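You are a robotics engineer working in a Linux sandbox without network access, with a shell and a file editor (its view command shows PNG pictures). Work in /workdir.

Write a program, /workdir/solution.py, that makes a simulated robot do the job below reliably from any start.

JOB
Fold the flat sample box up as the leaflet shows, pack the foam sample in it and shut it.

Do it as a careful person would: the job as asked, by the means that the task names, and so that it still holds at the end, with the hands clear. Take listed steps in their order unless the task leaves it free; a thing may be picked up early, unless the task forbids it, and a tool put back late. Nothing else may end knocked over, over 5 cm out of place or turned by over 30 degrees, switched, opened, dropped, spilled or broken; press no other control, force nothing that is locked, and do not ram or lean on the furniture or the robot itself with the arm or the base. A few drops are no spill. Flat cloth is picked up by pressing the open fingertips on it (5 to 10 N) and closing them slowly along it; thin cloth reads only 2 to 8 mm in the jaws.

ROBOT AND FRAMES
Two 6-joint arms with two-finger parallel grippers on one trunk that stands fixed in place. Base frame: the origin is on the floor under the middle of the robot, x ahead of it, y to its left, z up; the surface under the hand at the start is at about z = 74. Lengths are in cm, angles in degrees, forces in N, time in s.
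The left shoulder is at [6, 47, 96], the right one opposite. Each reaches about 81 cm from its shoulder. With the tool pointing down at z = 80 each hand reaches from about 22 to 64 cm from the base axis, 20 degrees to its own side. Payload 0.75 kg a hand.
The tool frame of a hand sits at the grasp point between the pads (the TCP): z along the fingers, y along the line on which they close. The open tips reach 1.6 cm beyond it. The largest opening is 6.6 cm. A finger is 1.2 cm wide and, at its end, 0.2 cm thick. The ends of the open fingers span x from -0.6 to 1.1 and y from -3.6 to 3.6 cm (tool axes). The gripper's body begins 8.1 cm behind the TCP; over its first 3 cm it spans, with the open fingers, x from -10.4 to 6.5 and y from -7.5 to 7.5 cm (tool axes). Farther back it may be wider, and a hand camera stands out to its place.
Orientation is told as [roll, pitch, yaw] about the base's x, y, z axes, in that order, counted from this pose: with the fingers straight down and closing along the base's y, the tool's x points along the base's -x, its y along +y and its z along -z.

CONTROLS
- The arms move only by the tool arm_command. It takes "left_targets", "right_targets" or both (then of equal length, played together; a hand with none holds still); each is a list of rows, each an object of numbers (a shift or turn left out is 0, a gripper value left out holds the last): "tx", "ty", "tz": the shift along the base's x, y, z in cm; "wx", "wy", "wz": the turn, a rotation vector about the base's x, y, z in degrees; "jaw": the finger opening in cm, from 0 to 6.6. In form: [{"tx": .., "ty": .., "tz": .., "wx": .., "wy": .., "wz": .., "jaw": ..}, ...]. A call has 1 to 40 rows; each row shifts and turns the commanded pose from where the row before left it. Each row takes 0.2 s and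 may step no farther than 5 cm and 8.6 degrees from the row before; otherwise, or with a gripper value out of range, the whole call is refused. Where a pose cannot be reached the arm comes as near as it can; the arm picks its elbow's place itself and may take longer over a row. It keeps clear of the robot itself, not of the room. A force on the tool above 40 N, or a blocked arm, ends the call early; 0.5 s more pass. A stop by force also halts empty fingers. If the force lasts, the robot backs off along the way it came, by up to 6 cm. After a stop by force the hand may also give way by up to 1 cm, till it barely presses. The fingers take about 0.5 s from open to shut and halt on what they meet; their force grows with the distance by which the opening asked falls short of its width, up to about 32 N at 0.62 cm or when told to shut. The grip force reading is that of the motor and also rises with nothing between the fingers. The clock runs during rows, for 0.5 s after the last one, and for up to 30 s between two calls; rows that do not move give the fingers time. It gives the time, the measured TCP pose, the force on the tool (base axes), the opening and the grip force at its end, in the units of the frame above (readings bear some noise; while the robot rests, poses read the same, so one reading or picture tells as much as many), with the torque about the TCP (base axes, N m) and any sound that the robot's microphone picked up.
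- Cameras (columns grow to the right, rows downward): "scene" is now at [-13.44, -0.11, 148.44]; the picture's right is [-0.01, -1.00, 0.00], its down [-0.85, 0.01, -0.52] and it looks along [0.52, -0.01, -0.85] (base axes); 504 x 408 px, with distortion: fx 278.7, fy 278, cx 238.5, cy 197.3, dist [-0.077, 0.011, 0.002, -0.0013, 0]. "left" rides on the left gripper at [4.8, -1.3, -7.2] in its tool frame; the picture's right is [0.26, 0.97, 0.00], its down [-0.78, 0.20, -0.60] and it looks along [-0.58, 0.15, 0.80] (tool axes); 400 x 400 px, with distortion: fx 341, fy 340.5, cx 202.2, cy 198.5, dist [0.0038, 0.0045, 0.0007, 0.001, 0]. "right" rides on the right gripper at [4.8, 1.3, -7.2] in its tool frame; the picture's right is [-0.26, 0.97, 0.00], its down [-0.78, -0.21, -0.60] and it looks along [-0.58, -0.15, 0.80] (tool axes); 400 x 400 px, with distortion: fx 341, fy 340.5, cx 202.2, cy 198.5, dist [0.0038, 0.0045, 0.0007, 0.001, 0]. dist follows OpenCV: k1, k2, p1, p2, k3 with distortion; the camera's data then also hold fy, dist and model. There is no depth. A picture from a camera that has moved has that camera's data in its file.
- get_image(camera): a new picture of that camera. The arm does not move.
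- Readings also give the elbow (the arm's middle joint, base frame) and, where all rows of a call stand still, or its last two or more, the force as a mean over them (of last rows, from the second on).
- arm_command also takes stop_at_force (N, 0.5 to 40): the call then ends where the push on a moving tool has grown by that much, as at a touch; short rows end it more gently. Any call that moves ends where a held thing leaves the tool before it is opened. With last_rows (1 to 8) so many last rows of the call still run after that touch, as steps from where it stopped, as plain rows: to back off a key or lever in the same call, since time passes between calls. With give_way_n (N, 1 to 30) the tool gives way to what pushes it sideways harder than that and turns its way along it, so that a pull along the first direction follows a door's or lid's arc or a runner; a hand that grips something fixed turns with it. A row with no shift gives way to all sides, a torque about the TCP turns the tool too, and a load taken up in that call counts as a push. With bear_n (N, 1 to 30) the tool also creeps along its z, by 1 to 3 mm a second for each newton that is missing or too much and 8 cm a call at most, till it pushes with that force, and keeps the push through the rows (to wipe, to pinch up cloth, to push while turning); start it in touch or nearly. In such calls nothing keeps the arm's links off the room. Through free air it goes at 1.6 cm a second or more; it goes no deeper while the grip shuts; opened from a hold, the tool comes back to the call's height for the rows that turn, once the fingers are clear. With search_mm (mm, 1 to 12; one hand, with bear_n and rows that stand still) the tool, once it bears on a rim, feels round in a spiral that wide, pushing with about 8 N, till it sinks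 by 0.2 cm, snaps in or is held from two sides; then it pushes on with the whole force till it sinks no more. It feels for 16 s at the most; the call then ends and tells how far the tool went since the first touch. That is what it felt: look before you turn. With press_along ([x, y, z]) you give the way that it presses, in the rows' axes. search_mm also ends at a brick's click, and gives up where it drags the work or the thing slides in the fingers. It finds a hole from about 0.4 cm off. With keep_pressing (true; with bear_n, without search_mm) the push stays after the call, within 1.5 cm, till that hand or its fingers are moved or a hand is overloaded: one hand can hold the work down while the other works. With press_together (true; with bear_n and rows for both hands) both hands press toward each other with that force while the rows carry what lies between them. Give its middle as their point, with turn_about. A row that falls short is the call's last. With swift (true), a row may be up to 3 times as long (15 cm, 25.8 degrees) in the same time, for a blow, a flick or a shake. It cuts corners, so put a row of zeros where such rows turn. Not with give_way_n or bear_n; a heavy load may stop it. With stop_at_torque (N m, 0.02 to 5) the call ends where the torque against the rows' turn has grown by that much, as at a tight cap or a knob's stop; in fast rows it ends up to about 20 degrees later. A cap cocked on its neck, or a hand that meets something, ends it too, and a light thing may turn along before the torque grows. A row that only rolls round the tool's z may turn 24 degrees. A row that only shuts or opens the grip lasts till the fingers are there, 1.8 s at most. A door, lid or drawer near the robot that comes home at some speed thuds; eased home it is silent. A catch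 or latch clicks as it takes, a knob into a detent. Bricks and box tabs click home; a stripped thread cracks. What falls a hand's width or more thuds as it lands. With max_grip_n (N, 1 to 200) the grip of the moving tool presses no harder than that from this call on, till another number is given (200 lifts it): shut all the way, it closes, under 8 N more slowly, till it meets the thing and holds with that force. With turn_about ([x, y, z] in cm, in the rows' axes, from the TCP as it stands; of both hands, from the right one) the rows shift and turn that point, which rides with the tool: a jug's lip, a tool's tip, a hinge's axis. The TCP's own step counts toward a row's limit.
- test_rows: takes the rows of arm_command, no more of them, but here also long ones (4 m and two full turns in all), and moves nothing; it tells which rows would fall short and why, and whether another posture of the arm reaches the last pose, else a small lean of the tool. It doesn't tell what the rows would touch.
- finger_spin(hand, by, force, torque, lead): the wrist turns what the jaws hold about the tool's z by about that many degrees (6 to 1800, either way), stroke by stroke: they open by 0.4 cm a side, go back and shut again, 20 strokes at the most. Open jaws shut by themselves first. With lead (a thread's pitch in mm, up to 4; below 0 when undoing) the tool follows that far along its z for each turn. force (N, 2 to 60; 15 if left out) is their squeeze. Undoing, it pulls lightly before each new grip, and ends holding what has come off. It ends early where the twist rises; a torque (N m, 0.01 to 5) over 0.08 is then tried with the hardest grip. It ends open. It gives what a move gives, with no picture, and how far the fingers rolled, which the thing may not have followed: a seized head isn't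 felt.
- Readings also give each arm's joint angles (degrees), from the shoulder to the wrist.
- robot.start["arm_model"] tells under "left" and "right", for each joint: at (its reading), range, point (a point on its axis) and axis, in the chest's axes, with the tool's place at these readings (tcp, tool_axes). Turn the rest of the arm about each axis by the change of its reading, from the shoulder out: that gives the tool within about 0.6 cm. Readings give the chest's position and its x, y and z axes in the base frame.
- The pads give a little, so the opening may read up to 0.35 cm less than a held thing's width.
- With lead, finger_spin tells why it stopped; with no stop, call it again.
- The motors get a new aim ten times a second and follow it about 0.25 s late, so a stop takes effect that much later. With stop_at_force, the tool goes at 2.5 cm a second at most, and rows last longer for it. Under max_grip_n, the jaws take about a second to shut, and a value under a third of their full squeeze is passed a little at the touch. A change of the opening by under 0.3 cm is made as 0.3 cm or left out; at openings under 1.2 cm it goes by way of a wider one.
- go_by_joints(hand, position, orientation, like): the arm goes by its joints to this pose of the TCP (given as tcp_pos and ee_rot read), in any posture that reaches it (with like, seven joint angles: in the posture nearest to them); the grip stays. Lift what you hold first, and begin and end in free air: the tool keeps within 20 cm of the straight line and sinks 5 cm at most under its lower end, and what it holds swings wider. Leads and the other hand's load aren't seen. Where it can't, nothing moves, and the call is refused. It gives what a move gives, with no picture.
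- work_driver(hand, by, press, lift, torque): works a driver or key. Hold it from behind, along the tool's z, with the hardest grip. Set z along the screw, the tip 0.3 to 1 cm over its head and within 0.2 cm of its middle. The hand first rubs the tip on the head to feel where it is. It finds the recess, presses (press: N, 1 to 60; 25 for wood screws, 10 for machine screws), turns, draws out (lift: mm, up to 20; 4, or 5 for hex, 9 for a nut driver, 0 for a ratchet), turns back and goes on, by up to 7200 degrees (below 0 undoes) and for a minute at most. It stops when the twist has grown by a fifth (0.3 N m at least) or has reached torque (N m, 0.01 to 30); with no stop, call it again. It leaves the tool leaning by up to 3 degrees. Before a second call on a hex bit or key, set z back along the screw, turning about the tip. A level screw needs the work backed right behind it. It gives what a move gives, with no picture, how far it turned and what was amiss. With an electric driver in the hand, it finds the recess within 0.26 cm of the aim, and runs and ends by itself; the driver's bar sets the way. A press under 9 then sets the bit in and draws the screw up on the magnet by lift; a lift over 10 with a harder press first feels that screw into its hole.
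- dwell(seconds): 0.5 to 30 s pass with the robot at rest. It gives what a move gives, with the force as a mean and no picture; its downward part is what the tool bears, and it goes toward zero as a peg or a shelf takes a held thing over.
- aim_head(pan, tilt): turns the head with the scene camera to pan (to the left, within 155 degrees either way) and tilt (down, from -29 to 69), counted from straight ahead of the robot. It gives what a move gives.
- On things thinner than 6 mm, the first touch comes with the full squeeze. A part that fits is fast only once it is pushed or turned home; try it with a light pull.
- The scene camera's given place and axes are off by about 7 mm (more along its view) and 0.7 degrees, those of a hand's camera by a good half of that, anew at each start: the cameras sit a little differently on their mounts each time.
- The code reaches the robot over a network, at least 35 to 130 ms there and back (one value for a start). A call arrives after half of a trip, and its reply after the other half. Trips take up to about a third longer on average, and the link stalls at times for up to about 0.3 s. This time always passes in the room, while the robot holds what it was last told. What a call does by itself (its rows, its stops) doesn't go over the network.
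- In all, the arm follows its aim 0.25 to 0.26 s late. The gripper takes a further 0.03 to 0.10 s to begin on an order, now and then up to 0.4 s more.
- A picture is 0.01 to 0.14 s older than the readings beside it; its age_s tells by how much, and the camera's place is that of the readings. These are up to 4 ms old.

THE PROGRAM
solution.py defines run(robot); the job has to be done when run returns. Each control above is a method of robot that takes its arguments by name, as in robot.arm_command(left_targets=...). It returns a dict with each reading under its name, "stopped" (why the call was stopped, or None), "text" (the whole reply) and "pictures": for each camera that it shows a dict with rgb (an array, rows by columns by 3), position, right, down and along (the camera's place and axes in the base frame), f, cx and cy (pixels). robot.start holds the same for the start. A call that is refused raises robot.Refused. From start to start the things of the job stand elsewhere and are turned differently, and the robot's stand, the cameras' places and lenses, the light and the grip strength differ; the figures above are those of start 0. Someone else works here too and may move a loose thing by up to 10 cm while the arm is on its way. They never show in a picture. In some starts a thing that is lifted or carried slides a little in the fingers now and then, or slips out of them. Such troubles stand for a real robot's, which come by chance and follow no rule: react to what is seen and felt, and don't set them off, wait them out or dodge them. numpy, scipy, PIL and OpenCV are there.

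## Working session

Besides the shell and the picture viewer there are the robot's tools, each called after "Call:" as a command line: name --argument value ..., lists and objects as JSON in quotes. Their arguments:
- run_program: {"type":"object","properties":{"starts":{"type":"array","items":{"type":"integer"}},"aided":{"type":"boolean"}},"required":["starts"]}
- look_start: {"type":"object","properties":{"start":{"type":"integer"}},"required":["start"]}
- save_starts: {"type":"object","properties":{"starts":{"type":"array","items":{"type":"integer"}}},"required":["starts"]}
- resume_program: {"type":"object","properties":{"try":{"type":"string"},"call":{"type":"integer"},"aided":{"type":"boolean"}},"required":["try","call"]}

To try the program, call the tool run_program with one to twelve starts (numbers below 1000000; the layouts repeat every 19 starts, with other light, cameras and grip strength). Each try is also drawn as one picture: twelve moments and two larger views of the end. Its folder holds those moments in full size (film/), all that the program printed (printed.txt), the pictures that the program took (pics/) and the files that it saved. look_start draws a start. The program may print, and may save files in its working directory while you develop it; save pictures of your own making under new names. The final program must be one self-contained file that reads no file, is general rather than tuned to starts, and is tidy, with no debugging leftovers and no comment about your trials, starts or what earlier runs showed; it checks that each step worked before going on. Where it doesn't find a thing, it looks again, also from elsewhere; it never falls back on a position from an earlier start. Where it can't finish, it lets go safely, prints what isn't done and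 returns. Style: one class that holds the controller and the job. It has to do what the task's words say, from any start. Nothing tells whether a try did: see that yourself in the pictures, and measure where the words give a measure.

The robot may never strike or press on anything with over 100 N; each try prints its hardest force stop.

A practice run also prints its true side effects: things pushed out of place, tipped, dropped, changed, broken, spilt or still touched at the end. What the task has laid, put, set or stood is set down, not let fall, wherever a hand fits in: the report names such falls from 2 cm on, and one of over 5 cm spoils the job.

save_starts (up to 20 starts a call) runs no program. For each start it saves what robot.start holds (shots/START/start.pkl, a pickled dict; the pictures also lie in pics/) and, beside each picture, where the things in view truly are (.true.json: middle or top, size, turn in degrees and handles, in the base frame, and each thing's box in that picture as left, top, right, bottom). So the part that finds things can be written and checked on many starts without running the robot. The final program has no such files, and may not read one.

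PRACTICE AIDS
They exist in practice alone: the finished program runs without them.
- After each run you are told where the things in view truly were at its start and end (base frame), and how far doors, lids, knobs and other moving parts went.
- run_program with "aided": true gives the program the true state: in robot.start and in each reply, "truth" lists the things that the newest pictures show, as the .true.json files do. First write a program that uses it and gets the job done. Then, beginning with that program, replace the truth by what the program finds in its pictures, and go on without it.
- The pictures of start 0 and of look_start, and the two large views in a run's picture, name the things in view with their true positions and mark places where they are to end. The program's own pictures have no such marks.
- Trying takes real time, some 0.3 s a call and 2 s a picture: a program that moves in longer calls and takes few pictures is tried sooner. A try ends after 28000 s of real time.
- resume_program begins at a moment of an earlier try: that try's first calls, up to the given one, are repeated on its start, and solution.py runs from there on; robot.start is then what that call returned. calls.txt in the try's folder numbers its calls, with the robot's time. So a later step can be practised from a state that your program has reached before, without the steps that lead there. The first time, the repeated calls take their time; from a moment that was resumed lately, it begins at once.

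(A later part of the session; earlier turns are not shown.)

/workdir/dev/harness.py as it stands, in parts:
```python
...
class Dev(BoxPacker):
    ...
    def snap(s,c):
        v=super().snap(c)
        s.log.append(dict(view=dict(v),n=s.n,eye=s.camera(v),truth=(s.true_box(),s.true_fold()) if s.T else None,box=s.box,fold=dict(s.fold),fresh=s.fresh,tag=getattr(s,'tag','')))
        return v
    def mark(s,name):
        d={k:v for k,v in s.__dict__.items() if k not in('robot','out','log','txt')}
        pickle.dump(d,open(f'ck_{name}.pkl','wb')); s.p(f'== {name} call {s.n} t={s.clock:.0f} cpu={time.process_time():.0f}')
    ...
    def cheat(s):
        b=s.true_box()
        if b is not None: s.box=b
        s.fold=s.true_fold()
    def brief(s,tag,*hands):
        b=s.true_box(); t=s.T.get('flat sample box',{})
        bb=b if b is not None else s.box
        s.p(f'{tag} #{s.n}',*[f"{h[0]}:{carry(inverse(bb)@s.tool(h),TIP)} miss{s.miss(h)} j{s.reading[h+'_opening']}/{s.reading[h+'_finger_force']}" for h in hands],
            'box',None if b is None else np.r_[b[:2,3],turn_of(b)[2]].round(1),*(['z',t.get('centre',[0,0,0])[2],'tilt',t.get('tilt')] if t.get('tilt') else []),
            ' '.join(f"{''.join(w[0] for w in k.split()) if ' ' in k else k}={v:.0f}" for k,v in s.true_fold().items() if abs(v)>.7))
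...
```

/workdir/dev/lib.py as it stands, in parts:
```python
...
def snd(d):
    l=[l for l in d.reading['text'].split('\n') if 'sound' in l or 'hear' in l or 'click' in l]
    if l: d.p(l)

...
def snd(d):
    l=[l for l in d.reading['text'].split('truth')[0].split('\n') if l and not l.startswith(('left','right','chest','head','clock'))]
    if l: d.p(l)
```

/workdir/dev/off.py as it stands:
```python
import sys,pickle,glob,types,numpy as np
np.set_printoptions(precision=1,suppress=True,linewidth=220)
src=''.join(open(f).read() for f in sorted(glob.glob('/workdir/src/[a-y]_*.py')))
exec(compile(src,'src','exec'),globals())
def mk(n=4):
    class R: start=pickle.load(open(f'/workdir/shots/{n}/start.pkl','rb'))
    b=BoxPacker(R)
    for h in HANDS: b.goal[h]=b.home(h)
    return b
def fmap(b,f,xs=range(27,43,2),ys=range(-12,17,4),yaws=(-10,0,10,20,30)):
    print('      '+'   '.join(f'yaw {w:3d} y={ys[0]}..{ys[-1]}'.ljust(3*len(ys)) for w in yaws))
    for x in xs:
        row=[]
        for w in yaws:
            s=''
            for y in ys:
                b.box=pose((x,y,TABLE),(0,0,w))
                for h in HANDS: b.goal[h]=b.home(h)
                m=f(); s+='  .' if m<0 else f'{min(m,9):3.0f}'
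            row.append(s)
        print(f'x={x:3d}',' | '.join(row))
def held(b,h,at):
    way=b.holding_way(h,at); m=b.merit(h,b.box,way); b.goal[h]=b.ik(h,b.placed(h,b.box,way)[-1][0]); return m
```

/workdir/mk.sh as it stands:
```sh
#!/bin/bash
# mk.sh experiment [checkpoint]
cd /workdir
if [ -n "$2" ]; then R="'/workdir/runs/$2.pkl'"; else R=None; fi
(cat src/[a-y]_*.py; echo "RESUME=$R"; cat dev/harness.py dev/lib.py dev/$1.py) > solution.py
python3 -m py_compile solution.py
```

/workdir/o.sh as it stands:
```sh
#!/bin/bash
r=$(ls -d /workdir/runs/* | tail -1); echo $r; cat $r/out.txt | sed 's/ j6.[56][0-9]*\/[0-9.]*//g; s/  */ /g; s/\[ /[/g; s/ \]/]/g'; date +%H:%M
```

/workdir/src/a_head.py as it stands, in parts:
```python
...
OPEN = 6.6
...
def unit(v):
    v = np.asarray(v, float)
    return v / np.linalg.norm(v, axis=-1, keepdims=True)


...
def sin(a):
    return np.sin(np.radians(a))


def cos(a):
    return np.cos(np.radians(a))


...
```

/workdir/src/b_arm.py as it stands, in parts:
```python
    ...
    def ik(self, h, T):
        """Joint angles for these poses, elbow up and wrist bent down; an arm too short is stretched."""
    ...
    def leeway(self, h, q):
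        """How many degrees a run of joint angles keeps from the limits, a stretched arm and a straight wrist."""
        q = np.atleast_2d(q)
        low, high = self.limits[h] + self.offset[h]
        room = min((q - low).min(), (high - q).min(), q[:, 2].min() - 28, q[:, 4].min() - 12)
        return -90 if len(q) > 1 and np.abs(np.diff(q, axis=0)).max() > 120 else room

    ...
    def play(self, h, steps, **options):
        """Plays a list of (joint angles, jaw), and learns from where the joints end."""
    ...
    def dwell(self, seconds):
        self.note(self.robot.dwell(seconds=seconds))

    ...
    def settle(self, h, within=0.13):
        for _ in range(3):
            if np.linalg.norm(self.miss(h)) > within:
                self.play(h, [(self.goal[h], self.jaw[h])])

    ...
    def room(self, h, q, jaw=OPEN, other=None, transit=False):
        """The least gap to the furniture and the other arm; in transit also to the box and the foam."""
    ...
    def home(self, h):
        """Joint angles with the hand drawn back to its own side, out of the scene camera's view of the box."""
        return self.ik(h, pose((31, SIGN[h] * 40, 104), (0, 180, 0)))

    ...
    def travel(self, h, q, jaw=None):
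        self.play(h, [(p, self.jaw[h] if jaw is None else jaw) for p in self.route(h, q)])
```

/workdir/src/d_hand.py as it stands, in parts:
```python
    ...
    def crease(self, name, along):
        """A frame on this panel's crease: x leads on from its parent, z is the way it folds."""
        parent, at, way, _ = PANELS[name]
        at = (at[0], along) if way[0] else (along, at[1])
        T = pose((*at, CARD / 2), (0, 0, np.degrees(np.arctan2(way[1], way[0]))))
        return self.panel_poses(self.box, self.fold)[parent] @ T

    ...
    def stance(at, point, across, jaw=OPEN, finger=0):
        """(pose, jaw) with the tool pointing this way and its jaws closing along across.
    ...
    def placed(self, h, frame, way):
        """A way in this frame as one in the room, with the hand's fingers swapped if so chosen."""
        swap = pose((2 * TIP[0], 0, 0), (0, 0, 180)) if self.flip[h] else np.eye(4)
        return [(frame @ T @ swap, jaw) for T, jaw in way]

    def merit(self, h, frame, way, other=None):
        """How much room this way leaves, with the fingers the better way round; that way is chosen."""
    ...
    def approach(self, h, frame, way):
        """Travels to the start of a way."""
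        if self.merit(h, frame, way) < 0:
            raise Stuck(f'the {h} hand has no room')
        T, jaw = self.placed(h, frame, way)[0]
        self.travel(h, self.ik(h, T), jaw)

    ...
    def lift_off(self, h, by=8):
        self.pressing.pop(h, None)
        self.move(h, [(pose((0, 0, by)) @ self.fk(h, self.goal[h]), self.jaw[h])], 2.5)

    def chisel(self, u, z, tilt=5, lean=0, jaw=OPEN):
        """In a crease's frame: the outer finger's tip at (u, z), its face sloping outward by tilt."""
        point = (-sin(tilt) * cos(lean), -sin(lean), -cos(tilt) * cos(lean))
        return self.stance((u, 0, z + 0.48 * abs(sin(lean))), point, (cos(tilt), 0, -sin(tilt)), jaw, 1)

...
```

```bash
cd /workdir && ./o.sh
```

```text
/workdir/runs/046_start4
alone #229 r:[-4.42 -8.83 2.31] miss[-0.05 0.14 -0.1] j0.84/1.1 box [36.3 1.9 -0.8] front=90 top=52 inner=123 fs=88 ffe=88 fbe=85 ns=88 nfe=90 nbe=93
over #234 l:[5.1 -8.59 6.75] miss[-0.12 0.04 -0.15] j0.0/23.5 r:[-4.43 -8.86 2.33] miss[-0.09 0.11 -0.12] j0.8/1.5 box [36.3 2. -0.3] front=90 top=52 inner=124 fs=88 ffe=88 fbe=85 ns=88 nfe=90 nbe=93
p0.5 #235 l:[4.87 -8.46 5.5] miss[0.06 -0.01 0.] j0.0/24.4 box [36.4 1.9 -0.7] front=90 top=52 inner=124 fs=88 ffe=88 fbe=85 ns=88 nfe=90 nbe=93
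[-2.7, 4.0, 6.0]
p3.5 #236 l:[4.9 -8.57 5.39] miss[0.02 0.11 0.11] j0.0/23.9 box [36.4 1.9 -0.8] z 74.2 tilt 1 front=90 top=54 inner=123 back=-1 fs=88 ffe=88 fbe=85 ns=88 nfe=90 nbe=93
[-11.4, 17.1, 20.6]
 open #237 r:[-4.44 -8.91 2.33] miss[-0.18 -0.14 -0.12] j1.03/1.4 box [36.7 2.1 -2.5] z 74.6 tilt 4 front=90 top=64 inner=110 back=-4 lid=-2 fs=88 ffe=88 fbe=85 ns=88 nfe=90 nbe=93
 shut #238 r:[-4.42 -8.93 2.32] miss[-0.17 -0.11 -0.11] j1.06/3.3 box [36.7 2.1 -2.7] z 74.6 tilt 3 front=90 top=68 inner=106 back=-4 lid=-2 fs=88 ffe=88 fbe=85 ns=88 nfe=90 nbe=93
p4.5 #239 l:[4.94 -8.78 5.33] miss[-0.03 0.33 0.17] j0.0/24.1 box [36.7 2.1 -2.7] z 74.6 tilt 3 front=90 top=70 inner=105 back=-4 lid=-2 fs=88 ffe=88 fbe=85 ns=88 nfe=90 nbe=93
[-14.4, 19.6, 24.3]
 open #240 r:[-4.4 -8.9 2.4] miss[-0.24 -0.1 -0.19] j1.06/3.5 box [36.7 2. -2.5] z 74.6 tilt 4 front=89 top=74 inner=100 back=-4 lid=-2 fs=89 ffe=88 fbe=85 ns=88 nfe=90 nbe=93
 shut #241 r:[-4.41 -8.9 2.43] miss[-0.23 -0.1 -0.22] j1.06/3.4 box [36.7 2. -2.5] z 74.6 tilt 4 front=89 top=77 inner=98 back=-4 lid=-2 fs=89 ffe=88 fbe=85 ns=88 nfe=90 nbe=93
p5.2 #242 l:[4.95 -8.81 5.25] miss[-0.09 0.37 0.25] j0.0/23.8 box [36.7 2. -2.5] z 74.7 tilt 4 front=89 top=77 inner=98 back=-4 lid=-2 fs=89 ffe=88 fbe=85 ns=88 nfe=90 nbe=93
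[7.0, -8.5, 34.9]
 open #243 r:[-4.38 -8.98 2.42] miss[-0.26 -0.02 -0.21] j1.06/3.4 box [36.7 2. -2.5] z 74.7 tilt 4 front=89 top=77 inner=98 back=-4 lid=-2 fs=89 ffe=88 fbe=85 ns=88 nfe=90 nbe=93
 shut #244 r:[-4.4 -8.99 2.48] miss[-0.24 0.02 -0.27] j1.06/3.9 box [36.7 2. -2.5] z 74.8 tilt 5 front=89 top=77 inner=98 back=-4 lid=-2 fs=89 ffe=88 fbe=85 ns=88 nfe=90 nbe=93
p6 #245 l:[4.86 -8.84 5.25] miss[-0.02 0.43 0.25] j0.0/24.0 box [36.7 2. -2.3] z 74.8 tilt 4 front=89 top=77 inner=98 back=-4 lid=-2 fs=89 ffe=88 fbe=85 ns=88 nfe=90 nbe=93
[-12.8, 17.5, 29.4]
 open #246 r:[-4.53 -8.94 2.45] miss[-0.09 -0.01 -0.25] j1.06/4.1 box [36.7 2. -2.5] z 74.7 tilt 4 front=89 top=77 inner=98 back=-4 lid=-2 fs=89 ffe=88 fbe=85 ns=89 nfe=90 nbe=93
 shut #247 r:[-4.6 -8.92 2.45] miss[-0.02 -0.03 -0.25] j1.06/3.9 box [36.7 2. -2.5] z 74.7 tilt 4 front=89 top=77 inner=98 back=-4 lid=-2 fs=89 ffe=88 fbe=85 ns=89 nfe=90 nbe=93
done #253 box [36. 1.1 0.2] front=51 top=40 inner=72 fs=88 ffe=88 fbe=85 ns=88 nfe=90 nbe=93
== latched call 253 t=525 cpu=1
end 253 524.9
21:06
```

```bash
cd /workdir && cat > dev/x10.py <<'E'
def main(d):
    h='right'; XR=-4.5; B=d.box
    S=lambda l,j,z=1.9:d.stance((XR,-8.8,z+.48*sin(l)),np.array([sin(l),0,-cos(l)]),(0,-1,0),j)
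    d.play(h,[(d.goal[h],.55)]*4); d.brief('firm',h)
    d.lift_off('left'); g='left'; d.brief('alone',h)
    P=lambda z,dy=0:d.stance((5,-8.65+dy,z),np.array([0,-sin(11),-cos(11)]),(1,0,0),0)
    d.approach(g,B,[P(9),P(5.3)]); d.go(g,B,[P(6.6)]); d.settle(g); d.brief('over',g,h)
    def ok(): snd(d); return 'click' in d.reading['text']
    def go():
      for p in (.5,3.5,4.5,5.2,6):
        d.pressing[g]=p; d.go(g,B,[P(5.5,.08*p)],.5); d.brief(f'p{p}',g); d.p(d.reading[g+'_force'])
        if ok(): return
        if p>1:
            d.play(h,[(d.goal[h],.9)]*3); d.brief('  open',h)
            if ok(): return
            d.play(h,[(d.goal[h],.55)]*6); d.brief('  shut',h)
            if ok(): return
    go()
    d.lift_off(g); d.travel(g,d.home(g),OPEN); d.go(h,B,[S(40,3),S(40,3,7)]); d.travel(h,d.home(h),OPEN); d.snap('scene'); d.brief('done'); d.cheat(); d.mark('latched')
E
./mk.sh x10 045_start4/ck_lean
```

```text
(no output)
```

Call:
resume_program --try "045_start4" --call 227 --aided true

```text
start 4: the program ran to its end; ended at 482 s after 2 calls; force stops 0; side effects: sample box front is still touched; sample box inner is still touched; sample box left side is still touched; picture: runs/047_start4/film.png
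truly, at the start (base frame, cm): flat sample box middle [36.2, 4.1, 74.1], turned 10.0 degrees; foam sample middle [36.8, -24.4, 75.7], turned 47.0 degrees; flat sample box inside top [36.2, 4.3, 74.2], turned 10.0 degrees; flat sample box inner wall middle [39.2, -12.8, 74.1], turned to -0.0 degrees (shut 90.0, open 0.0); flat sample box left front ear middle [26.2, -9.5, 74.1], turned to -0.0 degrees (shut 90.0, open 0.0); flat sample box wall top middle [38.7, -10.0, 74.1], turned to -0.0 degrees (shut 90.0, open 0.0); flat sample box front wall middle [38.2, -7.3, 74.1], turned to -0.0 degrees (shut 90.0, open 0.0); flat sample box back wall middle [34.1, 15.5, 74.1], turned to -0.0 degrees (shut 90.0, open 0.0); flat sample box left back ear middle [22.2, 13.3, 74.1], turned to 0.0 degrees (shut 90.0, open 0.0); flat sample box lid middle [32.1, 26.5, 74.1], turned to 0.0 degrees (shut 90.0, open 0.0); flat sample box right back ear middle [46.1, 17.6, 74.1], turned to 0.0 degrees (shut 90.0, open 0.0); flat sample box left side middle [24.2, 2.0, 74.1], turned to 0.0 degrees (shut 90.0, open 0.0); flat sample box left lid wing middle [20.9, 24.9, 74.1], turned to 0.0 degrees (shut 90.0, open 0.0); flat sample box right side middle [48.2, 6.3, 74.1], turned to 0.0 degrees (shut 90.0, open 0.0); flat sample box right front ear middle [50.2, -5.2, 74.1], turned to -0.0 degrees (shut 90.0, open 0.0); flat sample box right lid wing middle [43.2, 28.9, 74.1], turned to 0.0 degrees (shut 90.0, open 0.0)
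truly, at the end (base frame, cm): flat sample box middle [36.9, 2.1, 74.1], turned 0.0 degrees; foam sample middle [47.0, -30.9, 75.7], turned 1.0 degrees; flat sample box inside top [36.9, 2.2, 74.2], turned 0.0 degrees; flat sample box left front ear middle [30.2, -6.6, 76.7], turned to 90.0 degrees (shut 90.0, open 0.0); flat sample box inner wall middle [36.9, -6.4, 77.0], turned to 123.8 degrees (shut 90.0, open 0.0); flat sample box front wall middle [36.9, -6.8, 76.7], turned to 90.5 degrees (shut 90.0, open 0.0); flat sample box wall top middle [36.9, -6.6, 79.4], turned to 55.7 degrees (shut 90.0, open 0.0); flat sample box left side middle [27.3, 2.1, 76.7], turned to 89.6 degrees (shut 90.0, open 0.0); flat sample box left back ear middle [30.1, 10.7, 76.7], turned to 93.1 degrees (shut 90.0, open 0.0); flat sample box right back ear middle [43.8, 11.1, 76.8], turned to 85.3 degrees (shut 90.0, open 0.0); flat sample box right side middle [46.6, 2.1, 76.7], turned to 88.3 degrees (shut 90.0, open 0.0); flat sample box back wall middle [36.9, 13.7, 74.1], turned to 0.1 degrees (shut 90.0, open 0.0); flat sample box lid middle [36.9, 24.9, 74.1], turned to -0.1 degrees (shut 90.0, open 0.0); flat sample box left lid wing middle [25.5, 25.2, 74.1], turned to 0.1 degrees (shut 90.0, open 0.0); flat sample box right lid wing middle [48.2, 25.3, 74.1], turned to 0.1 degrees (shut 90.0, open 0.0); flat sample box lid flap middle [36.8, 35.7, 74.1], turned to 0.0 degrees (shut 90.0, open 0.0)
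truly, parts that move: flat sample box inner wall turns from 90 (shut) to 0 (open) degrees: -0 at the start, -0 to 123.8 on the way, 123.8 at the end; flat sample box left front ear turns from 90 (shut) to 0 (open) degrees: -0 at the start, -0 to 90.4 on the way, 90 at the end; flat sample box wall top turns from 90 (shut) to 0 (open) degrees: -0 at the start, -0 to 55.8 on the way, 55.7 at the end; flat sample box front wall turns from 90 (shut) to 0 (open) degrees: -0 at the start, -0 to 90.5 on the way, 90.5 at the end; flat sample box back wall turns from 90 (shut) to 0 (open) degrees: -0 at the start, -0 to 0.1 on the way, 0.1 at the end; flat sample box left back ear turns from 90 (shut) to 0 (open) degrees: 0 at the start, 0 to 93.1 on the way, 93.1 at the end; flat sample box lid turns from 90 (shut) to 0 (open) degrees: 0 at the start, -0.1 to 0 on the way, -0.1 at the end; flat sample box right back ear turns from 90 (shut) to 0 (open) degrees: 0 at the start, 0 to 85.3 on the way, 85.3 at the end
EXC
```

```bash
cd /workdir && ./o.sh
```

```text
/workdir/runs/047_start4
firm #228 r:[-4.38 -8.88 2.11] miss[-0.12 0.09 0.1] j0.57/3.6 box [36.3 2. -0.6] front=90 top=56 inner=124 fs=88 ffe=88 fbe=85 ns=90 nfe=90 nbe=93
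alone #229 r:[-4.36 -8.93 2.11] miss[-0.11 0.07 0.1] j0.57/3.8 box [36.3 2.1 -0.8] front=90 top=56 inner=124 fs=88 ffe=88 fbe=85 ns=90 nfe=90 nbe=93
Traceback (most recent call last):
 File "solution.py", line 804, in run
 try: main(d)
 ~~~~^^^
 File "solution.py", line 847, in main
 d.approach(g,B,[P(9),P(5.3)]); d.go(g,B,[P(6.6)]); d.settle(g); d.brief('over',g,h)
 ~~~~~~~~~~^^^^^^^^^^^^^^^^^^^
 File "solution.py", line 685, in approach
 raise Stuck(f'the {h} hand has no room')
<run_path>.Stuck: the left hand has no room

end 229 482.1
21:07
```

```bash
cd /workdir && cat > /tmp/s1.py <<'E'
exec(open('/workdir/dev/off.py').read())
b=mk(4); b.__dict__.update(pickle.load(open('/workdir/runs/045_start4/ck_lean.pkl','rb')))
for xl in (2,3,4,5,6):
  for ly in (5,11,16):
    out=[]
    for yaw in (-30,0,30):
      for lx in (-8,0,8):
        pt=unit([-np.tan(np.radians(lx)),-np.tan(np.radians(ly)),-1])
        ww=[b.stance((xl,-8.6,z),pt,(cos(yaw),sin(yaw),0),0) for z in (8,5.3)]
        m=b.merit('left',b.box,ww); qq=b.ik('left',[T for T,_ in b.placed('left',b.box,ww)])
        out.append(f"{b.leeway('left',qq):3.0f}/{b.room('left',qq,0):4.1f}")
    print(xl,ly,' '.join(out))
E
python3 /tmp/s1.py
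```

```text
2 5 -17/-0.2 -17/ 0.2 -17/ 0.8 -17/-2.1 -17/-2.1 -17/-2.1  -4/-1.8 -17/-1.8 -17/-2.4
2 11 -17/ 0.4 -17/ 1.0 -17/ 1.6   7/-1.1   7/-1.1   7/-1.1  12/-2.4   3/-2.0 -17/-1.7
2 16 -17/ 1.1 -12/ 2.3  -0/ 2.8  13/-0.5  13/-0.5  13/-0.5  16/-2.7  12/-2.4   5/-2.0
3 5 -17/ 0.2 -17/ 0.7 -17/ 1.3 -17/-1.3 -17/-1.3 -17/-1.3  -2/-1.2 -17/-1.3 -17/-1.8
3 11 -17/ 0.9 -17/ 1.5 -17/ 2.1   1/-0.3   1/-0.3   1/-0.3  10/-1.5  -2/-1.4 -17/-1.1
3 16 -17/ 1.6 -17/ 2.2 -14/ 3.6  11/ 0.2  11/ 0.2  11/ 0.2  15/-1.8  11/-1.5  -1/-1.1
4 5 -17/ 0.4 -17/ 1.0 -17/ 1.6 -17/-0.5 -17/-0.5 -17/-0.5 -17/-0.2 -17/-0.7 -17/-1.1
4 11 -17/ 1.2 -17/ 1.8 -17/ 2.5  -8/ 0.5  -8/ 0.5  -8/ 0.5   7/-0.5  -4/-0.4 -17/-0.6
4 16 -17/ 1.9 -17/ 2.6 -17/ 3.3   9/ 1.0   9/ 1.0   9/ 1.0  13/-0.9   8/-0.5  -1/-0.5
5 5 -17/ 0.6 -17/ 1.3 -17/ 2.0 -17/ 0.3 -17/ 0.3 -17/ 0.3 -17/ 0.4 -17/-0.1 -17/-0.5
5 11 -17/ 1.5 -17/ 2.2 -17/ 2.9 -17/ 1.1 -17/ 1.1 -17/ 1.1   1/ 0.5 -17/ 0.5 -17/ 0.1
5 16 -17/ 2.3 -17/ 3.0 -17/ 3.7   5/ 1.8   5/ 1.8   5/ 1.8  11/ 0.1   3/ 0.4 -12/ 0.5
6 5 -17/ 1.0 -17/ 1.6 -17/ 2.4 -17/ 1.1 -17/ 1.1 -17/ 1.1 -17/ 1.0 -17/ 0.6 -17/ 0.2
6 11 -17/ 1.9 -17/ 2.6 -17/ 3.3 -17/ 1.8 -17/ 1.8 -17/ 1.8   1/ 1.2 -17/ 1.2 -17/ 0.7
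6 16 -17/ 2.7 -17/ 3.4 -17/ 4.2  -2/ 2.7  -2/ 2.7  -2/ 2.7   9/ 1.1   1/ 1.2 -17/ 1.2
```

```bash
cd /workdir && sed -i 's/d.stance((5,-8.65+dy,z),np.array(\[0,-sin(11),-cos(11)\])/d.stance((4.6,-8.65+dy,z),np.array([0,-sin(16),-cos(16)])/' dev/x10.py; ./mk.sh x10 045_start4/ck_lean
```

```text
(no output)
```

Call:
resume_program --try "045_start4" --call 227 --aided true

```text
start 4: the program ran to its end; ended at 498 s after 12 calls; force stops 1, the hardest at 44 N; side effects: sample box front is still touched; sample box roll is still touched; sample box inner is still touched; picture: runs/048_start4/film.png
truly, at the start (base frame, cm): flat sample box middle [36.2, 4.1, 74.1], turned 10.0 degrees; foam sample middle [36.8, -24.4, 75.7], turned 47.0 degrees; flat sample box inside top [36.2, 4.3, 74.2], turned 10.0 degrees; flat sample box inner wall middle [39.2, -12.8, 74.1], turned to -0.0 degrees (shut 90.0, open 0.0); flat sample box left front ear middle [26.2, -9.5, 74.1], turned to -0.0 degrees (shut 90.0, open 0.0); flat sample box wall top middle [38.7, -10.0, 74.1], turned to -0.0 degrees (shut 90.0, open 0.0); flat sample box front wall middle [38.2, -7.3, 74.1], turned to -0.0 degrees (shut 90.0, open 0.0); flat sample box back wall middle [34.1, 15.5, 74.1], turned to -0.0 degrees (shut 90.0, open 0.0); flat sample box left back ear middle [22.2, 13.3, 74.1], turned to 0.0 degrees (shut 90.0, open 0.0); flat sample box lid middle [32.1, 26.5, 74.1], turned to 0.0 degrees (shut 90.0, open 0.0); flat sample box right back ear middle [46.1, 17.6, 74.1], turned to 0.0 degrees (shut 90.0, open 0.0); flat sample box left side middle [24.2, 2.0, 74.1], turned to 0.0 degrees (shut 90.0, open 0.0); flat sample box left lid wing middle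 [20.9, 24.9, 74.1], turned to 0.0 degrees (shut 90.0, open 0.0); flat sample box right side middle [48.2, 6.3, 74.1], turned to 0.0 degrees (shut 90.0, open 0.0); flat sample box right front ear middle [50.2, -5.2, 74.1], turned to -0.0 degrees (shut 90.0, open 0.0); flat sample box right lid wing middle [43.2, 28.9, 74.1], turned to 0.0 degrees (shut 90.0, open 0.0)
truly, at the end (base frame, cm): flat sample box middle [37.0, 2.1, 74.2], turned 0.0 degrees; foam sample middle [47.0, -30.9, 75.7], turned 1.0 degrees; flat sample box inside top [37.0, 2.2, 74.3], turned 0.0 degrees; flat sample box left front ear middle [30.3, -6.7, 76.7], turned to 89.9 degrees (shut 90.0, open 0.0); flat sample box wall top middle [37.1, -6.7, 79.4], turned to 72.9 degrees (shut 90.0, open 0.0); flat sample box inner wall middle [37.1, -6.5, 76.9], turned to 107.3 degrees (shut 90.0, open 0.0); flat sample box front wall middle [37.1, -6.9, 76.7], turned to 89.8 degrees (shut 90.0, open 0.0); flat sample box left side middle [27.4, 2.0, 76.8], turned to 88.6 degrees (shut 90.0, open 0.0); flat sample box right side middle [46.7, 2.1, 76.8], turned to 88.6 degrees (shut 90.0, open 0.0); flat sample box left back ear middle [30.1, 10.6, 76.9], turned to 93.1 degrees (shut 90.0, open 0.0); flat sample box right back ear middle [43.9, 11.0, 76.9], turned to 85.2 degrees (shut 90.0, open 0.0); flat sample box back wall middle [37.0, 13.7, 74.3], turned to -0.8 degrees (shut 90.0, open 0.0); leaflet for the sample box middle [70.5, 5.5, 87.3], turned -93.0 degrees; flat sample box lid middle [37.0, 24.9, 74.2], turned to -0.1 degrees (shut 90.0, open 0.0); flat sample box right lid wing middle [48.3, 25.3, 74.2], turned to 0.1 degrees (shut 90.0, open 0.0); flat sample box left lid wing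 middle [25.7, 25.2, 74.2], turned to 0.0 degrees (shut 90.0, open 0.0)
truly, parts that move: flat sample box inner wall turns from 90 (shut) to 0 (open) degrees: -0 at the start, -0 to 123.8 on the way, 107.3 at the end; flat sample box left front ear turns from 90 (shut) to 0 (open) degrees: -0 at the start, -0 to 90.4 on the way, 89.9 at the end; flat sample box wall top turns from 90 (shut) to 0 (open) degrees: -0 at the start, -0 to 74.7 on the way, 72.9 at the end; flat sample box front wall turns from 90 (shut) to 0 (open) degrees: -0 at the start, -0 to 90.5 on the way, 89.8 at the end; flat sample box back wall turns from 90 (shut) to 0 (open) degrees: -0 at the start, -2.6 to 0.1 on the way, -0.8 at the end; flat sample box left back ear turns from 90 (shut) to 0 (open) degrees: 0 at the start, 0 to 93.1 on the way, 93.1 at the end; flat sample box lid turns from 90 (shut) to 0 (open) degrees: 0 at the start, -1.2 to 0 on the way, -0.1 at the end; flat sample box right back ear turns from 90 (shut) to 0 (open) degrees: 0 at the start, 0 to 85.3 on the way, 85.2 at the end
EXC
```

```bash
cd /workdir && ./o.sh
```

```text
/workdir/runs/048_start4
firm #228 r:[-4.39 -8.95 2.08] miss[-0.11 0.15 0.13] j0.61/3.5 box [36.3 2. -0.6] front=90 top=56 inner=124 fs=88 ffe=88 fbe=85 ns=89 nfe=90 nbe=93
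alone #229 r:[-4.36 -8.93 2.11] miss[-0.12 0.07 0.1] j0.57/3.4 box [36.3 2.1 -0.8] front=90 top=56 inner=124 fs=88 ffe=88 fbe=85 ns=90 nfe=90 nbe=93
over #231 l:[4.54 -8.77 6.6] miss[0.01 -0.09 -0.] j0.0/22.8 r:[-4.4 -8.94 2.13] miss[-0.15 -0.05 0.08] j0.61/3.7 box [36.3 2.2 -0.5] front=90 top=56 inner=124 fs=88 ffe=88 fbe=85 ns=90 nfe=90 nbe=93
p0.5 #232 l:[4.48 -8.76 5.43] miss[0.02 -0.06 0.07] j0.0/22.8 box [36.4 2.2 -0.5] front=90 top=56 inner=124 fs=88 ffe=88 fbe=85 ns=90 nfe=90 nbe=93
[4.8, -5.1, 15.9]
p3.5 #233 l:[4.55 -8.76 5.49] miss[-0.02 0.23 0.01] j0.0/22.9 box [36.4 2.2 -0.8] front=90 top=59 inner=121 fs=88 ffe=88 fbe=85 ns=90 nfe=90 nbe=93
[-1.1, 1.0, 29.5]
 open #234 r:[-4.28 -8.84 2.16] miss[-0.3 -0.11 0.05] j0.95/0.1 box [36.4 2.2 -0.8] front=90 top=71 inner=104 fs=88 ffe=88 fbe=85 ns=89 nfe=90 nbe=93
 shut #235 r:[-4.34 -8.94 2.19] miss[-0.23 0.01 0.02] j0.8/17.4 box [36.4 2.1 -0.8] z 74.3 tilt 1 front=90 top=75 inner=102 back=-2 fs=89 ffe=88 fbe=85 ns=89 nfe=90 nbe=93
p4.5 #236 l:[4.54 -8.9 5.39] miss[-0.01 0.5 0.11] j0.0/22.5 box [36.4 2.1 -0.8] z 74.3 tilt 1 front=90 top=75 inner=102 back=-2 fs=89 ffe=88 fbe=85 ns=89 nfe=90 nbe=93
[5.7, -7.5, 34.9]
 open #237 r:[-4.47 -8.94 2.31] miss[-0.12 0.15 -0.1] j0.95/0.0 box [36.4 2. -0.5] z 74.4 tilt 2 front=90 top=75 inner=102 back=-3 lid=-1 fs=89 ffe=88 fbe=85 ns=88 nfe=90 nbe=93
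 shut #238 r:[-4.43 -8.9 2.26] miss[-0.17 0.12 -0.05] j0.8/21.0 box [36.4 2. -0.5] z 74.3 tilt 2 front=90 top=75 inner=102 back=-2 lid=-1 fs=89 ffe=88 fbe=85 ns=88 nfe=90 nbe=93
Traceback (most recent call last):
 File "solution.py", line 804, in run
 try: main(d)
 ~~~~^^^
 File "solution.py", line 858, in main
 go()
 ~~^^
 File "solution.py", line 851, in go
 d.pressing[g]=p; d.go(g,B,[P(5.5,.08*p)],.5); d.brief(f'p{p}',g); d.p(d.reading[g+'_force'])
 ~~~~^^^^^^^^^^^^^^^^^^^^^^^
 File "solution.py", line 690, in go
 self.move(h, self.placed(h, frame, way), step, **options)
 ~~~~~~~~~^^^^^^^^^^^^^^^^^^^^^^^^^^^^^^^^^^^^^^^^^^^^^^^^
 File "solution.py", line 284, in move
 self.play(h, self.line(h, way, step), **options)
 ~~~~~~~~~^^^^^^^^^^^^^^^^^^^^^^^^^^^^^^^^^^^^^^^
 File "solution.py", line 249, in play
 raise Stuck(f'a move ended early: {trouble}')
<run_path>.Stuck: a move ended early: stopped in row 1 (left hand): the force on the tool passed its limit at 44 N (the readings are from after the stop); the commanded pose is now the measured one

end 239 497.9
21:09
```

```bash
cd /workdir && cat > dev/x10.py <<'E'
def main(d):
    h='right'; XR=-4.5; B=d.box
    S=lambda l,j,z=1.2:d.stance((XR,-8.8,z+.48*sin(l)),np.array([sin(l),0,-cos(l)]),(0,-1,0),j)
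    d.go(h,B,[S(40,1.3)]); d.go(h,B,[S(40,1.3)]); d.play(h,[(d.goal[h],.68)]*4); d.brief('firm',h)
    d.lift_off('left'); g='left'; d.brief('alone',h)
    P=lambda z,dy=0:d.stance((4.6,-8.65+dy,z),np.array([0,-sin(16),-cos(16)]),(1,0,0),0)
    d.approach(g,B,[P(9),P(5.3)]); d.go(g,B,[P(6.6)]); d.settle(g); d.brief('over',g,h)
    def ok(): snd(d); return 'click' in d.reading['text']
    def go():
      for p,dy in ((.5,0),(2.5,0),(3.5,0),(3.5,-.4),(3.5,.4),(4.3,0),(4.3,-.4),(4.3,.4),(5,0)):
        d.pressing[g]=p; d.go(g,B,[P(5.5,dy)],.5); d.brief(f'p{p} {dy}',g,h); d.p(d.reading[g+'_force'])
        if ok(): return
        if p>3: d.dwell(1.5); d.brief('  wait')
        if ok(): return
    go()
    d.lift_off(g); d.travel(g,d.home(g),OPEN); d.go(h,B,[S(40,3),S(40,3,7)]); d.travel(h,d.home(h),OPEN); d.snap('scene'); d.brief('done'); d.cheat(); d.mark('latched')
E
./mk.sh x10 045_start4/ck_lean
```

```text
(no output)
```

Call:
resume_program --try "045_start4" --call 227 --aided true

```text
start 4: the program ran to its end; ended at 482 s after 3 calls; force stops 0; side effects: sample box is still touched; sample box front is still touched; sample box inner is still touched; sample box left side is still touched; picture: runs/049_start4/film.png
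truly, at the start (base frame, cm): flat sample box middle [36.2, 4.1, 74.1], turned 10.0 degrees; foam sample middle [36.8, -24.4, 75.7], turned 47.0 degrees; flat sample box inside top [36.2, 4.3, 74.2], turned 10.0 degrees; flat sample box inner wall middle [39.2, -12.8, 74.1], turned to -0.0 degrees (shut 90.0, open 0.0); flat sample box left front ear middle [26.2, -9.5, 74.1], turned to -0.0 degrees (shut 90.0, open 0.0); flat sample box wall top middle [38.7, -10.0, 74.1], turned to -0.0 degrees (shut 90.0, open 0.0); flat sample box front wall middle [38.2, -7.3, 74.1], turned to -0.0 degrees (shut 90.0, open 0.0); flat sample box back wall middle [34.1, 15.5, 74.1], turned to -0.0 degrees (shut 90.0, open 0.0); flat sample box left back ear middle [22.2, 13.3, 74.1], turned to 0.0 degrees (shut 90.0, open 0.0); flat sample box lid middle [32.1, 26.5, 74.1], turned to 0.0 degrees (shut 90.0, open 0.0); flat sample box right back ear middle [46.1, 17.6, 74.1], turned to 0.0 degrees (shut 90.0, open 0.0); flat sample box left side middle [24.2, 2.0, 74.1], turned to 0.0 degrees (shut 90.0, open 0.0); flat sample box left lid wing middle [20.9, 24.9, 74.1], turned to 0.0 degrees (shut 90.0, open 0.0); flat sample box right side middle [48.2, 6.3, 74.1], turned to 0.0 degrees (shut 90.0, open 0.0); flat sample box right front ear middle [50.2, -5.2, 74.1], turned to -0.0 degrees (shut 90.0, open 0.0); flat sample box right lid wing middle [43.2, 28.9, 74.1], turned to 0.0 degrees (shut 90.0, open 0.0)
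truly, at the end (base frame, cm): flat sample box middle [36.9, 2.1, 74.1], turned 0.0 degrees; foam sample middle [47.0, -30.9, 75.7], turned 1.0 degrees; flat sample box inside top [36.9, 2.2, 74.2], turned 0.0 degrees; flat sample box left front ear middle [30.3, -6.7, 76.6], turned to 90.1 degrees (shut 90.0, open 0.0); flat sample box inner wall middle [36.9, -6.3, 77.0], turned to 126.5 degrees (shut 90.0, open 0.0); flat sample box front wall middle [36.9, -6.9, 76.7], turned to 90.5 degrees (shut 90.0, open 0.0); flat sample box wall top middle [36.9, -6.7, 79.5], turned to 49.7 degrees (shut 90.0, open 0.0); flat sample box left back ear middle [30.1, 10.6, 76.6], turned to 93.1 degrees (shut 90.0, open 0.0); flat sample box back wall middle [36.9, 13.6, 74.1], turned to 0.1 degrees (shut 90.0, open 0.0); flat sample box left side middle [27.4, 2.1, 76.7], turned to 91.4 degrees (shut 90.0, open 0.0); flat sample box right back ear middle [43.8, 11.0, 76.8], turned to 85.3 degrees (shut 90.0, open 0.0); flat sample box right side middle [46.6, 2.1, 76.7], turned to 88.2 degrees (shut 90.0, open 0.0); flat sample box lid middle [36.9, 24.8, 74.1], turned to -0.1 degrees (shut 90.0, open 0.0); flat sample box left lid wing middle [25.6, 25.2, 74.1], turned to 0.1 degrees (shut 90.0, open 0.0); flat sample box right lid wing middle [48.2, 25.2, 74.1], turned to 0.1 degrees (shut 90.0, open 0.0); flat sample box lid flap middle [36.9, 35.6, 74.1], turned to 0.0 degrees (shut 90.0, open 0.0)
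truly, parts that move: flat sample box inner wall turns from 90 (shut) to 0 (open) degrees: -0 at the start, -0 to 126.5 on the way, 126.5 at the end; flat sample box left front ear turns from 90 (shut) to 0 (open) degrees: -0 at the start, -0 to 90.4 on the way, 90.1 at the end; flat sample box wall top turns from 90 (shut) to 0 (open) degrees: -0 at the start, -0 to 54.5 on the way, 49.7 at the end; flat sample box front wall turns from 90 (shut) to 0 (open) degrees: -0 at the start, -0 to 90.5 on the way, 90.5 at the end; flat sample box back wall turns from 90 (shut) to 0 (open) degrees: -0 at the start, -0 to 0.2 on the way, 0.1 at the end; flat sample box left back ear turns from 90 (shut) to 0 (open) degrees: 0 at the start, 0 to 93.1 on the way, 93.1 at the end; flat sample box lid turns from 90 (shut) to 0 (open) degrees: 0 at the start, -0.1 to 0 on the way, -0.1 at the end; flat sample box right back ear turns from 90 (shut) to 0 (open) degrees: 0 at the start, 0 to 85.3 on the way, 85.3 at the end
EXC
```

```bash
cd /workdir && ./o.sh
```

```text
/workdir/runs/049_start4
Traceback (most recent call last):
 File "solution.py", line 804, in run
 try: main(d)
 ~~~~^^^
 File "solution.py", line 844, in main
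 d.go(h,B,[S(40,1.3)]); d.go(h,B,[S(40,1.3)]); d.play(h,[(d.goal[h],.68)]*4); d.brief('firm',h)
 ~~~~~~^^^^^^^^^^^^^^^^^^^^^^^
 File "solution.py", line 249, in play
 raise Stuck(f'a move ended early: {trouble}')
<run_path>.Stuck: a move ended early: out of reach

end 230 482.4
21:11
```

```bash
cd /workdir && grep -n "out of reach" runs/049_start4/texts.txt | cut -c1-300; tail -22 runs/049_start4/texts.txt | cut -c1-200
```

```text
81:right hand out of reach, approached as far as the arm can: row 1 (row 1: the arm would meet the robot's body; short by 0.3 cm and 2.0 degrees)
230 arm_command clock: 482.4
left_tcp_pos: [36.35, 4.18, 75.4]
left_ee_rot: [-1.5, 31.6, 86.9]
left_force: [-1.1, 3.7, 14.1]
left_moment: [-0.02, 0.17, -0.1]
left_opening: 6.57
left_finger_force: 0.5
left_joint angles: [46.8, 41.2, 0.0, 96.7, 51.5, 27.6, 90.5]
left_elbow: [22.6, 29.3, 114.61]
right_tcp_pos: [30.24, -4.86, 77.14]
right_ee_rot: [2.3, -39.6, 3.1]
right_force: [1.2, -2.1, 29.2]
right_moment: [-0.04, 1.06, -0.61]
right_opening: 0.72
right_finger_force: 18.6
right_joint angles: [74.1, 38.5, 0.0, 102.4, -63.3, 41.2, 120.5]
right_elbow: [12.39, -24.59, 115.79]
right hand out of reach, approached as far as the arm can: row 1 (row 1: the arm would meet the robot's body; short by 0.3 cm and 2.0 degrees)
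right joints allow a turn about the tool's z of: [50.0, 0.0]
chest position: [-0.05, -0.01, 95.99]
chest axes: [[1.0, 0.0, 0.0005], [0.0, 1.0, 0.0], [-0.0005, 0.0, 1.0]]
head pan, tilt: [0.0, 56.0]
```

```bash
cd /workdir && cat > /tmp/s2.py <<'E'
exec(open('/workdir/dev/off.py').read())
b=mk(4); print(b.limits['left'], b.links['left'])
def e(a): return np.array([cos(a),0,sin(a)])
def corner(bk,l): return 5.15*e(bk)+17.15*e(bk+l)
def grip(bk,l,f,r=1.5,j=0):
    A=bk+l+f; return b.stance(corner(bk,l)+r*e(A),-e(A),e(A-90),j)
def flap(Amax):
    m0=held(b,'right',(0,0))
    F=b.crease('back',0)
    w=[b.chisel(27.5,0),b.chisel(27.5,.65,50),b.chisel(24.5,.65,50)]+[grip(*a) for a in ((5,5,30),(30,10,25),(60,10,20),(90,5,10),(60,5,45),(35,5,70),(30,5,Amax-35))]
    return min(m0,b.merit('left',F,w))
for A in (125,140,155):
    print('Amax',A); fmap(b,lambda:flap(A),xs=range(29,40,3),ys=range(-12,9,4),yaws=(-30,-15,0,15))
def wings(bk,lean,which):
    b.fold.update(back=bk,lid=5,flap=178)
    F=b.crease('back',0); A=bk+5
    w=[b.stance(corner(bk,5)-3*e(A),-e(A),e(A-90),0)]
    m=b.merit('left',F,w); b.goal['left']=b.ik('left',b.placed('left',F,w)[0][0])
    for n in which:
        s=1 if n=='far' else -1
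        G=b.crease(n+' wing',23)
        w=[b.chisel(5.5,3,5,lean*s),b.chisel(5.5,-1.2,5,lean*s)]+[b.chisel(3.4*cos(a),3.4*sin(a),0,lean*s) for a in (45,90,130,160)]
        m=min(m,b.merit('right',G,w))
    b.fold.update(back=0,lid=0,flap=0)
    return m
for bk,lean in ((55,0),(70,0),(70,20),(70,-20),(85,20),(85,-20)):
  for which in (['far'],['near']):
    print('wings',bk,lean,which); fmap(b,lambda:wings(bk,lean,which),xs=range(29,40,3),ys=range(-12,9,4),yaws=(-30,-15,0,15))
E
python3 /tmp/s2.py
```

```text
[[-175. -104.    2. -175. -105. -175.]
 [ 175.   70.  178.  175.  126.  175.]] (array([ 6., 47., 96.]), np.float64(30.586156999531667), np.float64(29.999708331915496), np.float64(19.98117113684781), np.float64(11.235246896093306))
Amax 125
      yaw -30 y=-12..8     yaw -15 y=-12..8     yaw   0 y=-12..8     yaw  15 y=-12..8  
x= 29   .  .  .  .  0  2 |   .  .  .  .  1  2 |   .  .  2  3  3  3 |   .  .  .  .  .  .
x= 32   .  .  .  .  1  3 |   .  .  .  0  2  3 |   .  .  .  4  4  4 |   .  .  .  .  .  .
x= 35   .  .  .  .  1  3 |   .  .  .  2  3  4 |   .  .  .  4  4  4 |   .  .  .  .  0  0
x= 38   .  .  .  .  1  1 |   .  .  .  .  4  4 |   .  .  .  .  4  4 |   .  .  .  .  3  3
Amax 140
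      yaw -30 y=-12..8     yaw -15 y=-12..8     yaw   0 y=-12..8     yaw  15 y=-12..8  
x= 29   .  .  .  .  0  2 |   .  .  .  .  1  2 |   .  .  2  3  3  3 |   .  .  .  .  .  .
x= 32   .  .  .  .  1  3 |   .  .  .  0  2  3 |   .  .  .  4  4  4 |   .  .  .  .  .  .
x= 35   .  .  .  .  1  3 |   .  .  .  2  3  4 |   .  .  .  4  4  4 |   .  .  .  .  0  0
x= 38   .  .  .  .  1  1 |   .  .  .  .  4  4 |   .  .  .  .  4  4 |   .  .  .  .  3  3
Amax 155
      yaw -30 y=-12..8     yaw -15 y=-12..8     yaw   0 y=-12..8     yaw  15 y=-12..8  
x= 29   .  .  .  .  0  2 |   .  .  .  .  1  2 |   .  .  2  3  3  3 |   .  .  .  .  .  .
x= 32   .  .  .  .  1  3 |   .  .  .  0  2  3 |   .  .  .  4  4  4 |   .  .  .  .  .  .
x= 35   .  .  .  .  1  3 |   .  .  .  2  3  4 |   .  .  .  4  4  4 |   .  .  .  .  0  0
x= 38   .  .  .  .  1  1 |   .  .  .  .  3  4 |   .  .  .  .  4  4 |   .  .  .  .  3  3
wings 55 0 ['far']
      yaw -30 y=-12..8     yaw -15 y=-12..8     yaw   0 y=-12..8     yaw  15 y=-12..8  
x= 29   3  1  .  .  .  . |   4  3  2  0  .  . |   4  4  4  3  .  . |   4  4  3  .  .  .
x= 32   2  1  .  .  .  . |   4  3  2  1  .  . |   4  4  4  .  .  . |   4  4  0  .  .  .
x= 35   2  0  .  .  .  . |   4  4  3  1  .  . |   4  4  1  .  .  . |   4  2  .  .  .  .
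x= 38   2  0  .  .  .  . |   4  4  2  .  .  . |   4  2  .  .  .  . |   2  .  .  .  .  .
wings 55 0 ['near']
      yaw -30 y=-12..8     yaw -15 y=-12..8     yaw   0 y=-12..8     yaw  15 y=-12..8  
x= 29   .  1  .  .  .  . |   .  .  .  .  .  . |   0  0  0  .  .  . |   0  0  0  0  0  0
x= 32   .  .  .  .  .  . |   .  .  .  .  .  . |   2  2  1  .  .  . |   1  1  1  1  1  1
x= 35   .  .  .  .  .  . |   0  .  .  .  .  . |   3  3  2  1  .  . |   2  2  2  2  2  2
x= 38   .  .  .  .  .  . |   2  0  .  .  .  . |   4  4  2  1  0  1 |   3  3  3  3  3  1
wings 70 0 ['far']
      yaw -30 y=-12..8     yaw -15 y=-12..8     yaw   0 y=-12..8     yaw  15 y=-12..8  
x= 29   2  1  .  .  .  . |   4  4  4  4  4  3 |   4  4  4  4  2  . |   4  4  4  2  .  .
x= 32   4  3  1  .  .  . |   4  4  4  4  4  1 |   4  4  4  3  0  . |   4  4  3  .  .  .
x= 35   2  4  3  2  1  . |   4  4  4  4  2  . |   4  4  4  1  .  . |   4  3  0  .  .  .
x= 38   .  2  4  4  3  1 |   4  4  4  3  .  . |   4  4  2  .  .  . |   3  1  .  .  .  .
wings 70 0 ['near']
      yaw -30 y=-12..8     yaw -15 y=-12..8     yaw   0 y=-12..8     yaw  15 y=-12..8  
x= 29   .  .  0  1  1  1 |   .  .  .  .  .  . |   .  .  .  .  .  . |   .  .  .  .  .  .
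x= 32   .  .  .  1  2  3 |   .  .  .  .  .  . |   1  1  1  1  1  1 |   1  1  1  1  1  1
x= 35   .  .  .  .  1  2 |   0  .  .  .  .  . |   2  3  3  4  4  4 |   3  3  3  3  3  3
x= 38   .  .  .  .  .  1 |   2  1  0  .  .  . |   4  4  4  4  4  4 |   4  4  4  4  4  4
wings 70 20 ['far']
      yaw -30 y=-12..8     yaw -15 y=-12..8     yaw   0 y=-12..8     yaw  15 y=-12..8  
x= 29   1  .  .  .  .  . |   2  2  1  0  0  1 |   2  2  2  2  2  . |   2  2  2  2  .  .
x= 32   1  .  .  .  .  . |   2  2  2  1  2  . |   2  2  2  2  .  . |   2  2  2  .  .  .
x= 35   1  .  .  .  .  1 |   2  2  2  2  1  . |   2  2  2  .  .  . |   2  2  .  .  .  .
x= 38   .  .  .  .  0  . |   2  2  2  2  .  . |   2  2  1  .  .  . |   2  .  .  .  .  .
wings 70 20 ['near']
      yaw -30 y=-12..8     yaw -15 y=-12..8     yaw   0 y=-12..8     yaw  15 y=-12..8  
x= 29   .  .  .  .  .  1 |   .  .  .  .  .  . |   2  1  .  .  .  . |   2  2  2  2  2  2
x= 32   .  .  .  .  .  1 |   .  .  .  .  .  . |   2  1  0  .  .  . |   2  2  2  2  2  2
x= 35   .  .  .  .  .  . |   .  .  .  .  .  0 |   2  2  1  .  .  0 |   2  2  2  2  2  2
x= 38   .  .  .  .  .  . |   .  .  .  .  .  0 |   2  2  2  1  1  1 |   2  2  2  2  2  2
wings 70 -20 ['far']
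      yaw -30 y=-12..8     yaw -15 y=-12..8     yaw   0 y=-12..8     yaw  15 y=-12..8  
x= 29   1  0  .  .  .  . |   1  2  2  2  2  1 |   4  4  4  2  .  . |   5  3  2  .  .  .
x= 32   1  1  0  .  .  . |   2  3  3  3  1  . |   5  4  3  1  .  . |   3  2  .  .  .  .
x= 35   1  1  1  0  .  . |   3  4  3  2  .  . |   4  3  1  .  .  . |   2  0  .  .  .  .
x= 38   .  1  1  1  1  . |   4  3  2  0  .  . |   2  1  .  .  .  . |   0  .  .  .  .  .
wings 70 -20 ['near']
      yaw -30 y=-12..8     yaw -15 y=-12..8     yaw   0 y=-12..8     yaw  15 y=-12..8  
x= 29   .  .  .  .  .  . |   .  .  .  .  .  . |   .  .  .  .  .  . |   .  .  .  .  .  .
x= 32   .  .  .  .  .  . |   .  .  .  .  .  . |   .  .  .  .  .  . |   .  .  .  .  .  .
x= 35   .  .  .  .  .  . |   .  .  .  .  .  . |   .  0  0  0  0  0 |   0  0  0  0  0  0
x= 38   .  .  .  .  .  . |   1  1  .  .  .  . |   1  1  1  2  2  2 |   2  2  2  2  2  1
wings 85 20 ['far']
      yaw -30 y=-12..8     yaw -15 y=-12..8     yaw   0 y=-12..8     yaw  15 y=-12..8  
x= 29   .  1  .  .  .  . |   2  2  2  2  2  2 |   2  2  2  2  2  2 |   2  2  2  2  1  .
x= 32   .  2  2  .  .  . |   .  2  2  2  2  2 |   2  2  2  2  2  0 |   2  2  2  2  .  .
x= 35   .  .  2  2  1  . |   .  2  2  2  2  2 |   .  2  2  2  2  . |   1  2  2  .  .  .
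x= 38   .  .  2  2  2  1 |   .  .  2  2  2  1 |   .  2  2  2  .  . |   .  2  .  .  .  .
wings 85 20 ['near']
      yaw -30 y=-12..8     yaw -15 y=-12..8     yaw   0 y=-12..8     yaw  15 y=-12..8  
x= 29   .  .  1  1  1  1 |   .  .  .  .  .  . |   1  1  1  1  1  1 |   1  1  1  1  1  1
x= 32   .  .  .  1  2  2 |   .  .  .  .  .  . |   2  2  2  2  2  2 |   2  2  2  2  2  2
x= 35   .  .  .  .  1  1 |   .  .  .  .  .  . |   .  2  2  2  2  2 |   1  2  2  2  2  2
x= 38   .  .  .  .  .  0 |   .  .  1  .  .  . |   .  2  2  2  2  2 |   .  2  2  2  2  2
wings 85 -20 ['far']
      yaw -30 y=-12..8     yaw -15 y=-12..8     yaw   0 y=-12..8     yaw  15 y=-12..8  
x= 29   .  .  .  .  .  . |   .  0  1  1  1  . |   2  3  2  1  .  . |   3  1  .  .  .  .
x= 32   .  .  .  .  .  . |   .  1  2  2  0  . |   3  2  1  .  .  . |   1  0  .  .  .  .
x= 35   .  .  .  .  .  . |   .  2  2  1  .  . |   .  1  .  .  .  . |   0  .  .  .  .  .
x= 38   .  .  0  .  .  . |   .  .  1  .  .  . |   .  .  .  .  .  . |   .  .  .  .  .  .
wings 85 -20 ['near']
      yaw -30 y=-12..8     yaw -15 y=-12..8     yaw   0 y=-12..8     yaw  15 y=-12..8  
x= 29   .  .  .  .  .  . |   .  .  .  .  .  . |   .  .  .  .  .  . |   .  .  .  .  .  .
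x= 32   .  .  .  .  .  . |   .  .  .  .  .  . |   .  .  .  .  .  . |   .  .  .  .  .  .
x= 35   .  .  .  .  .  . |   .  .  .  .  .  . |   .  .  .  .  .  . |   .  .  .  .  .  .
x= 38   .  .  .  .  .  . |   .  .  .  .  .  . |   .  .  1  1  1  1 |   .  1  2  2  1  .
```

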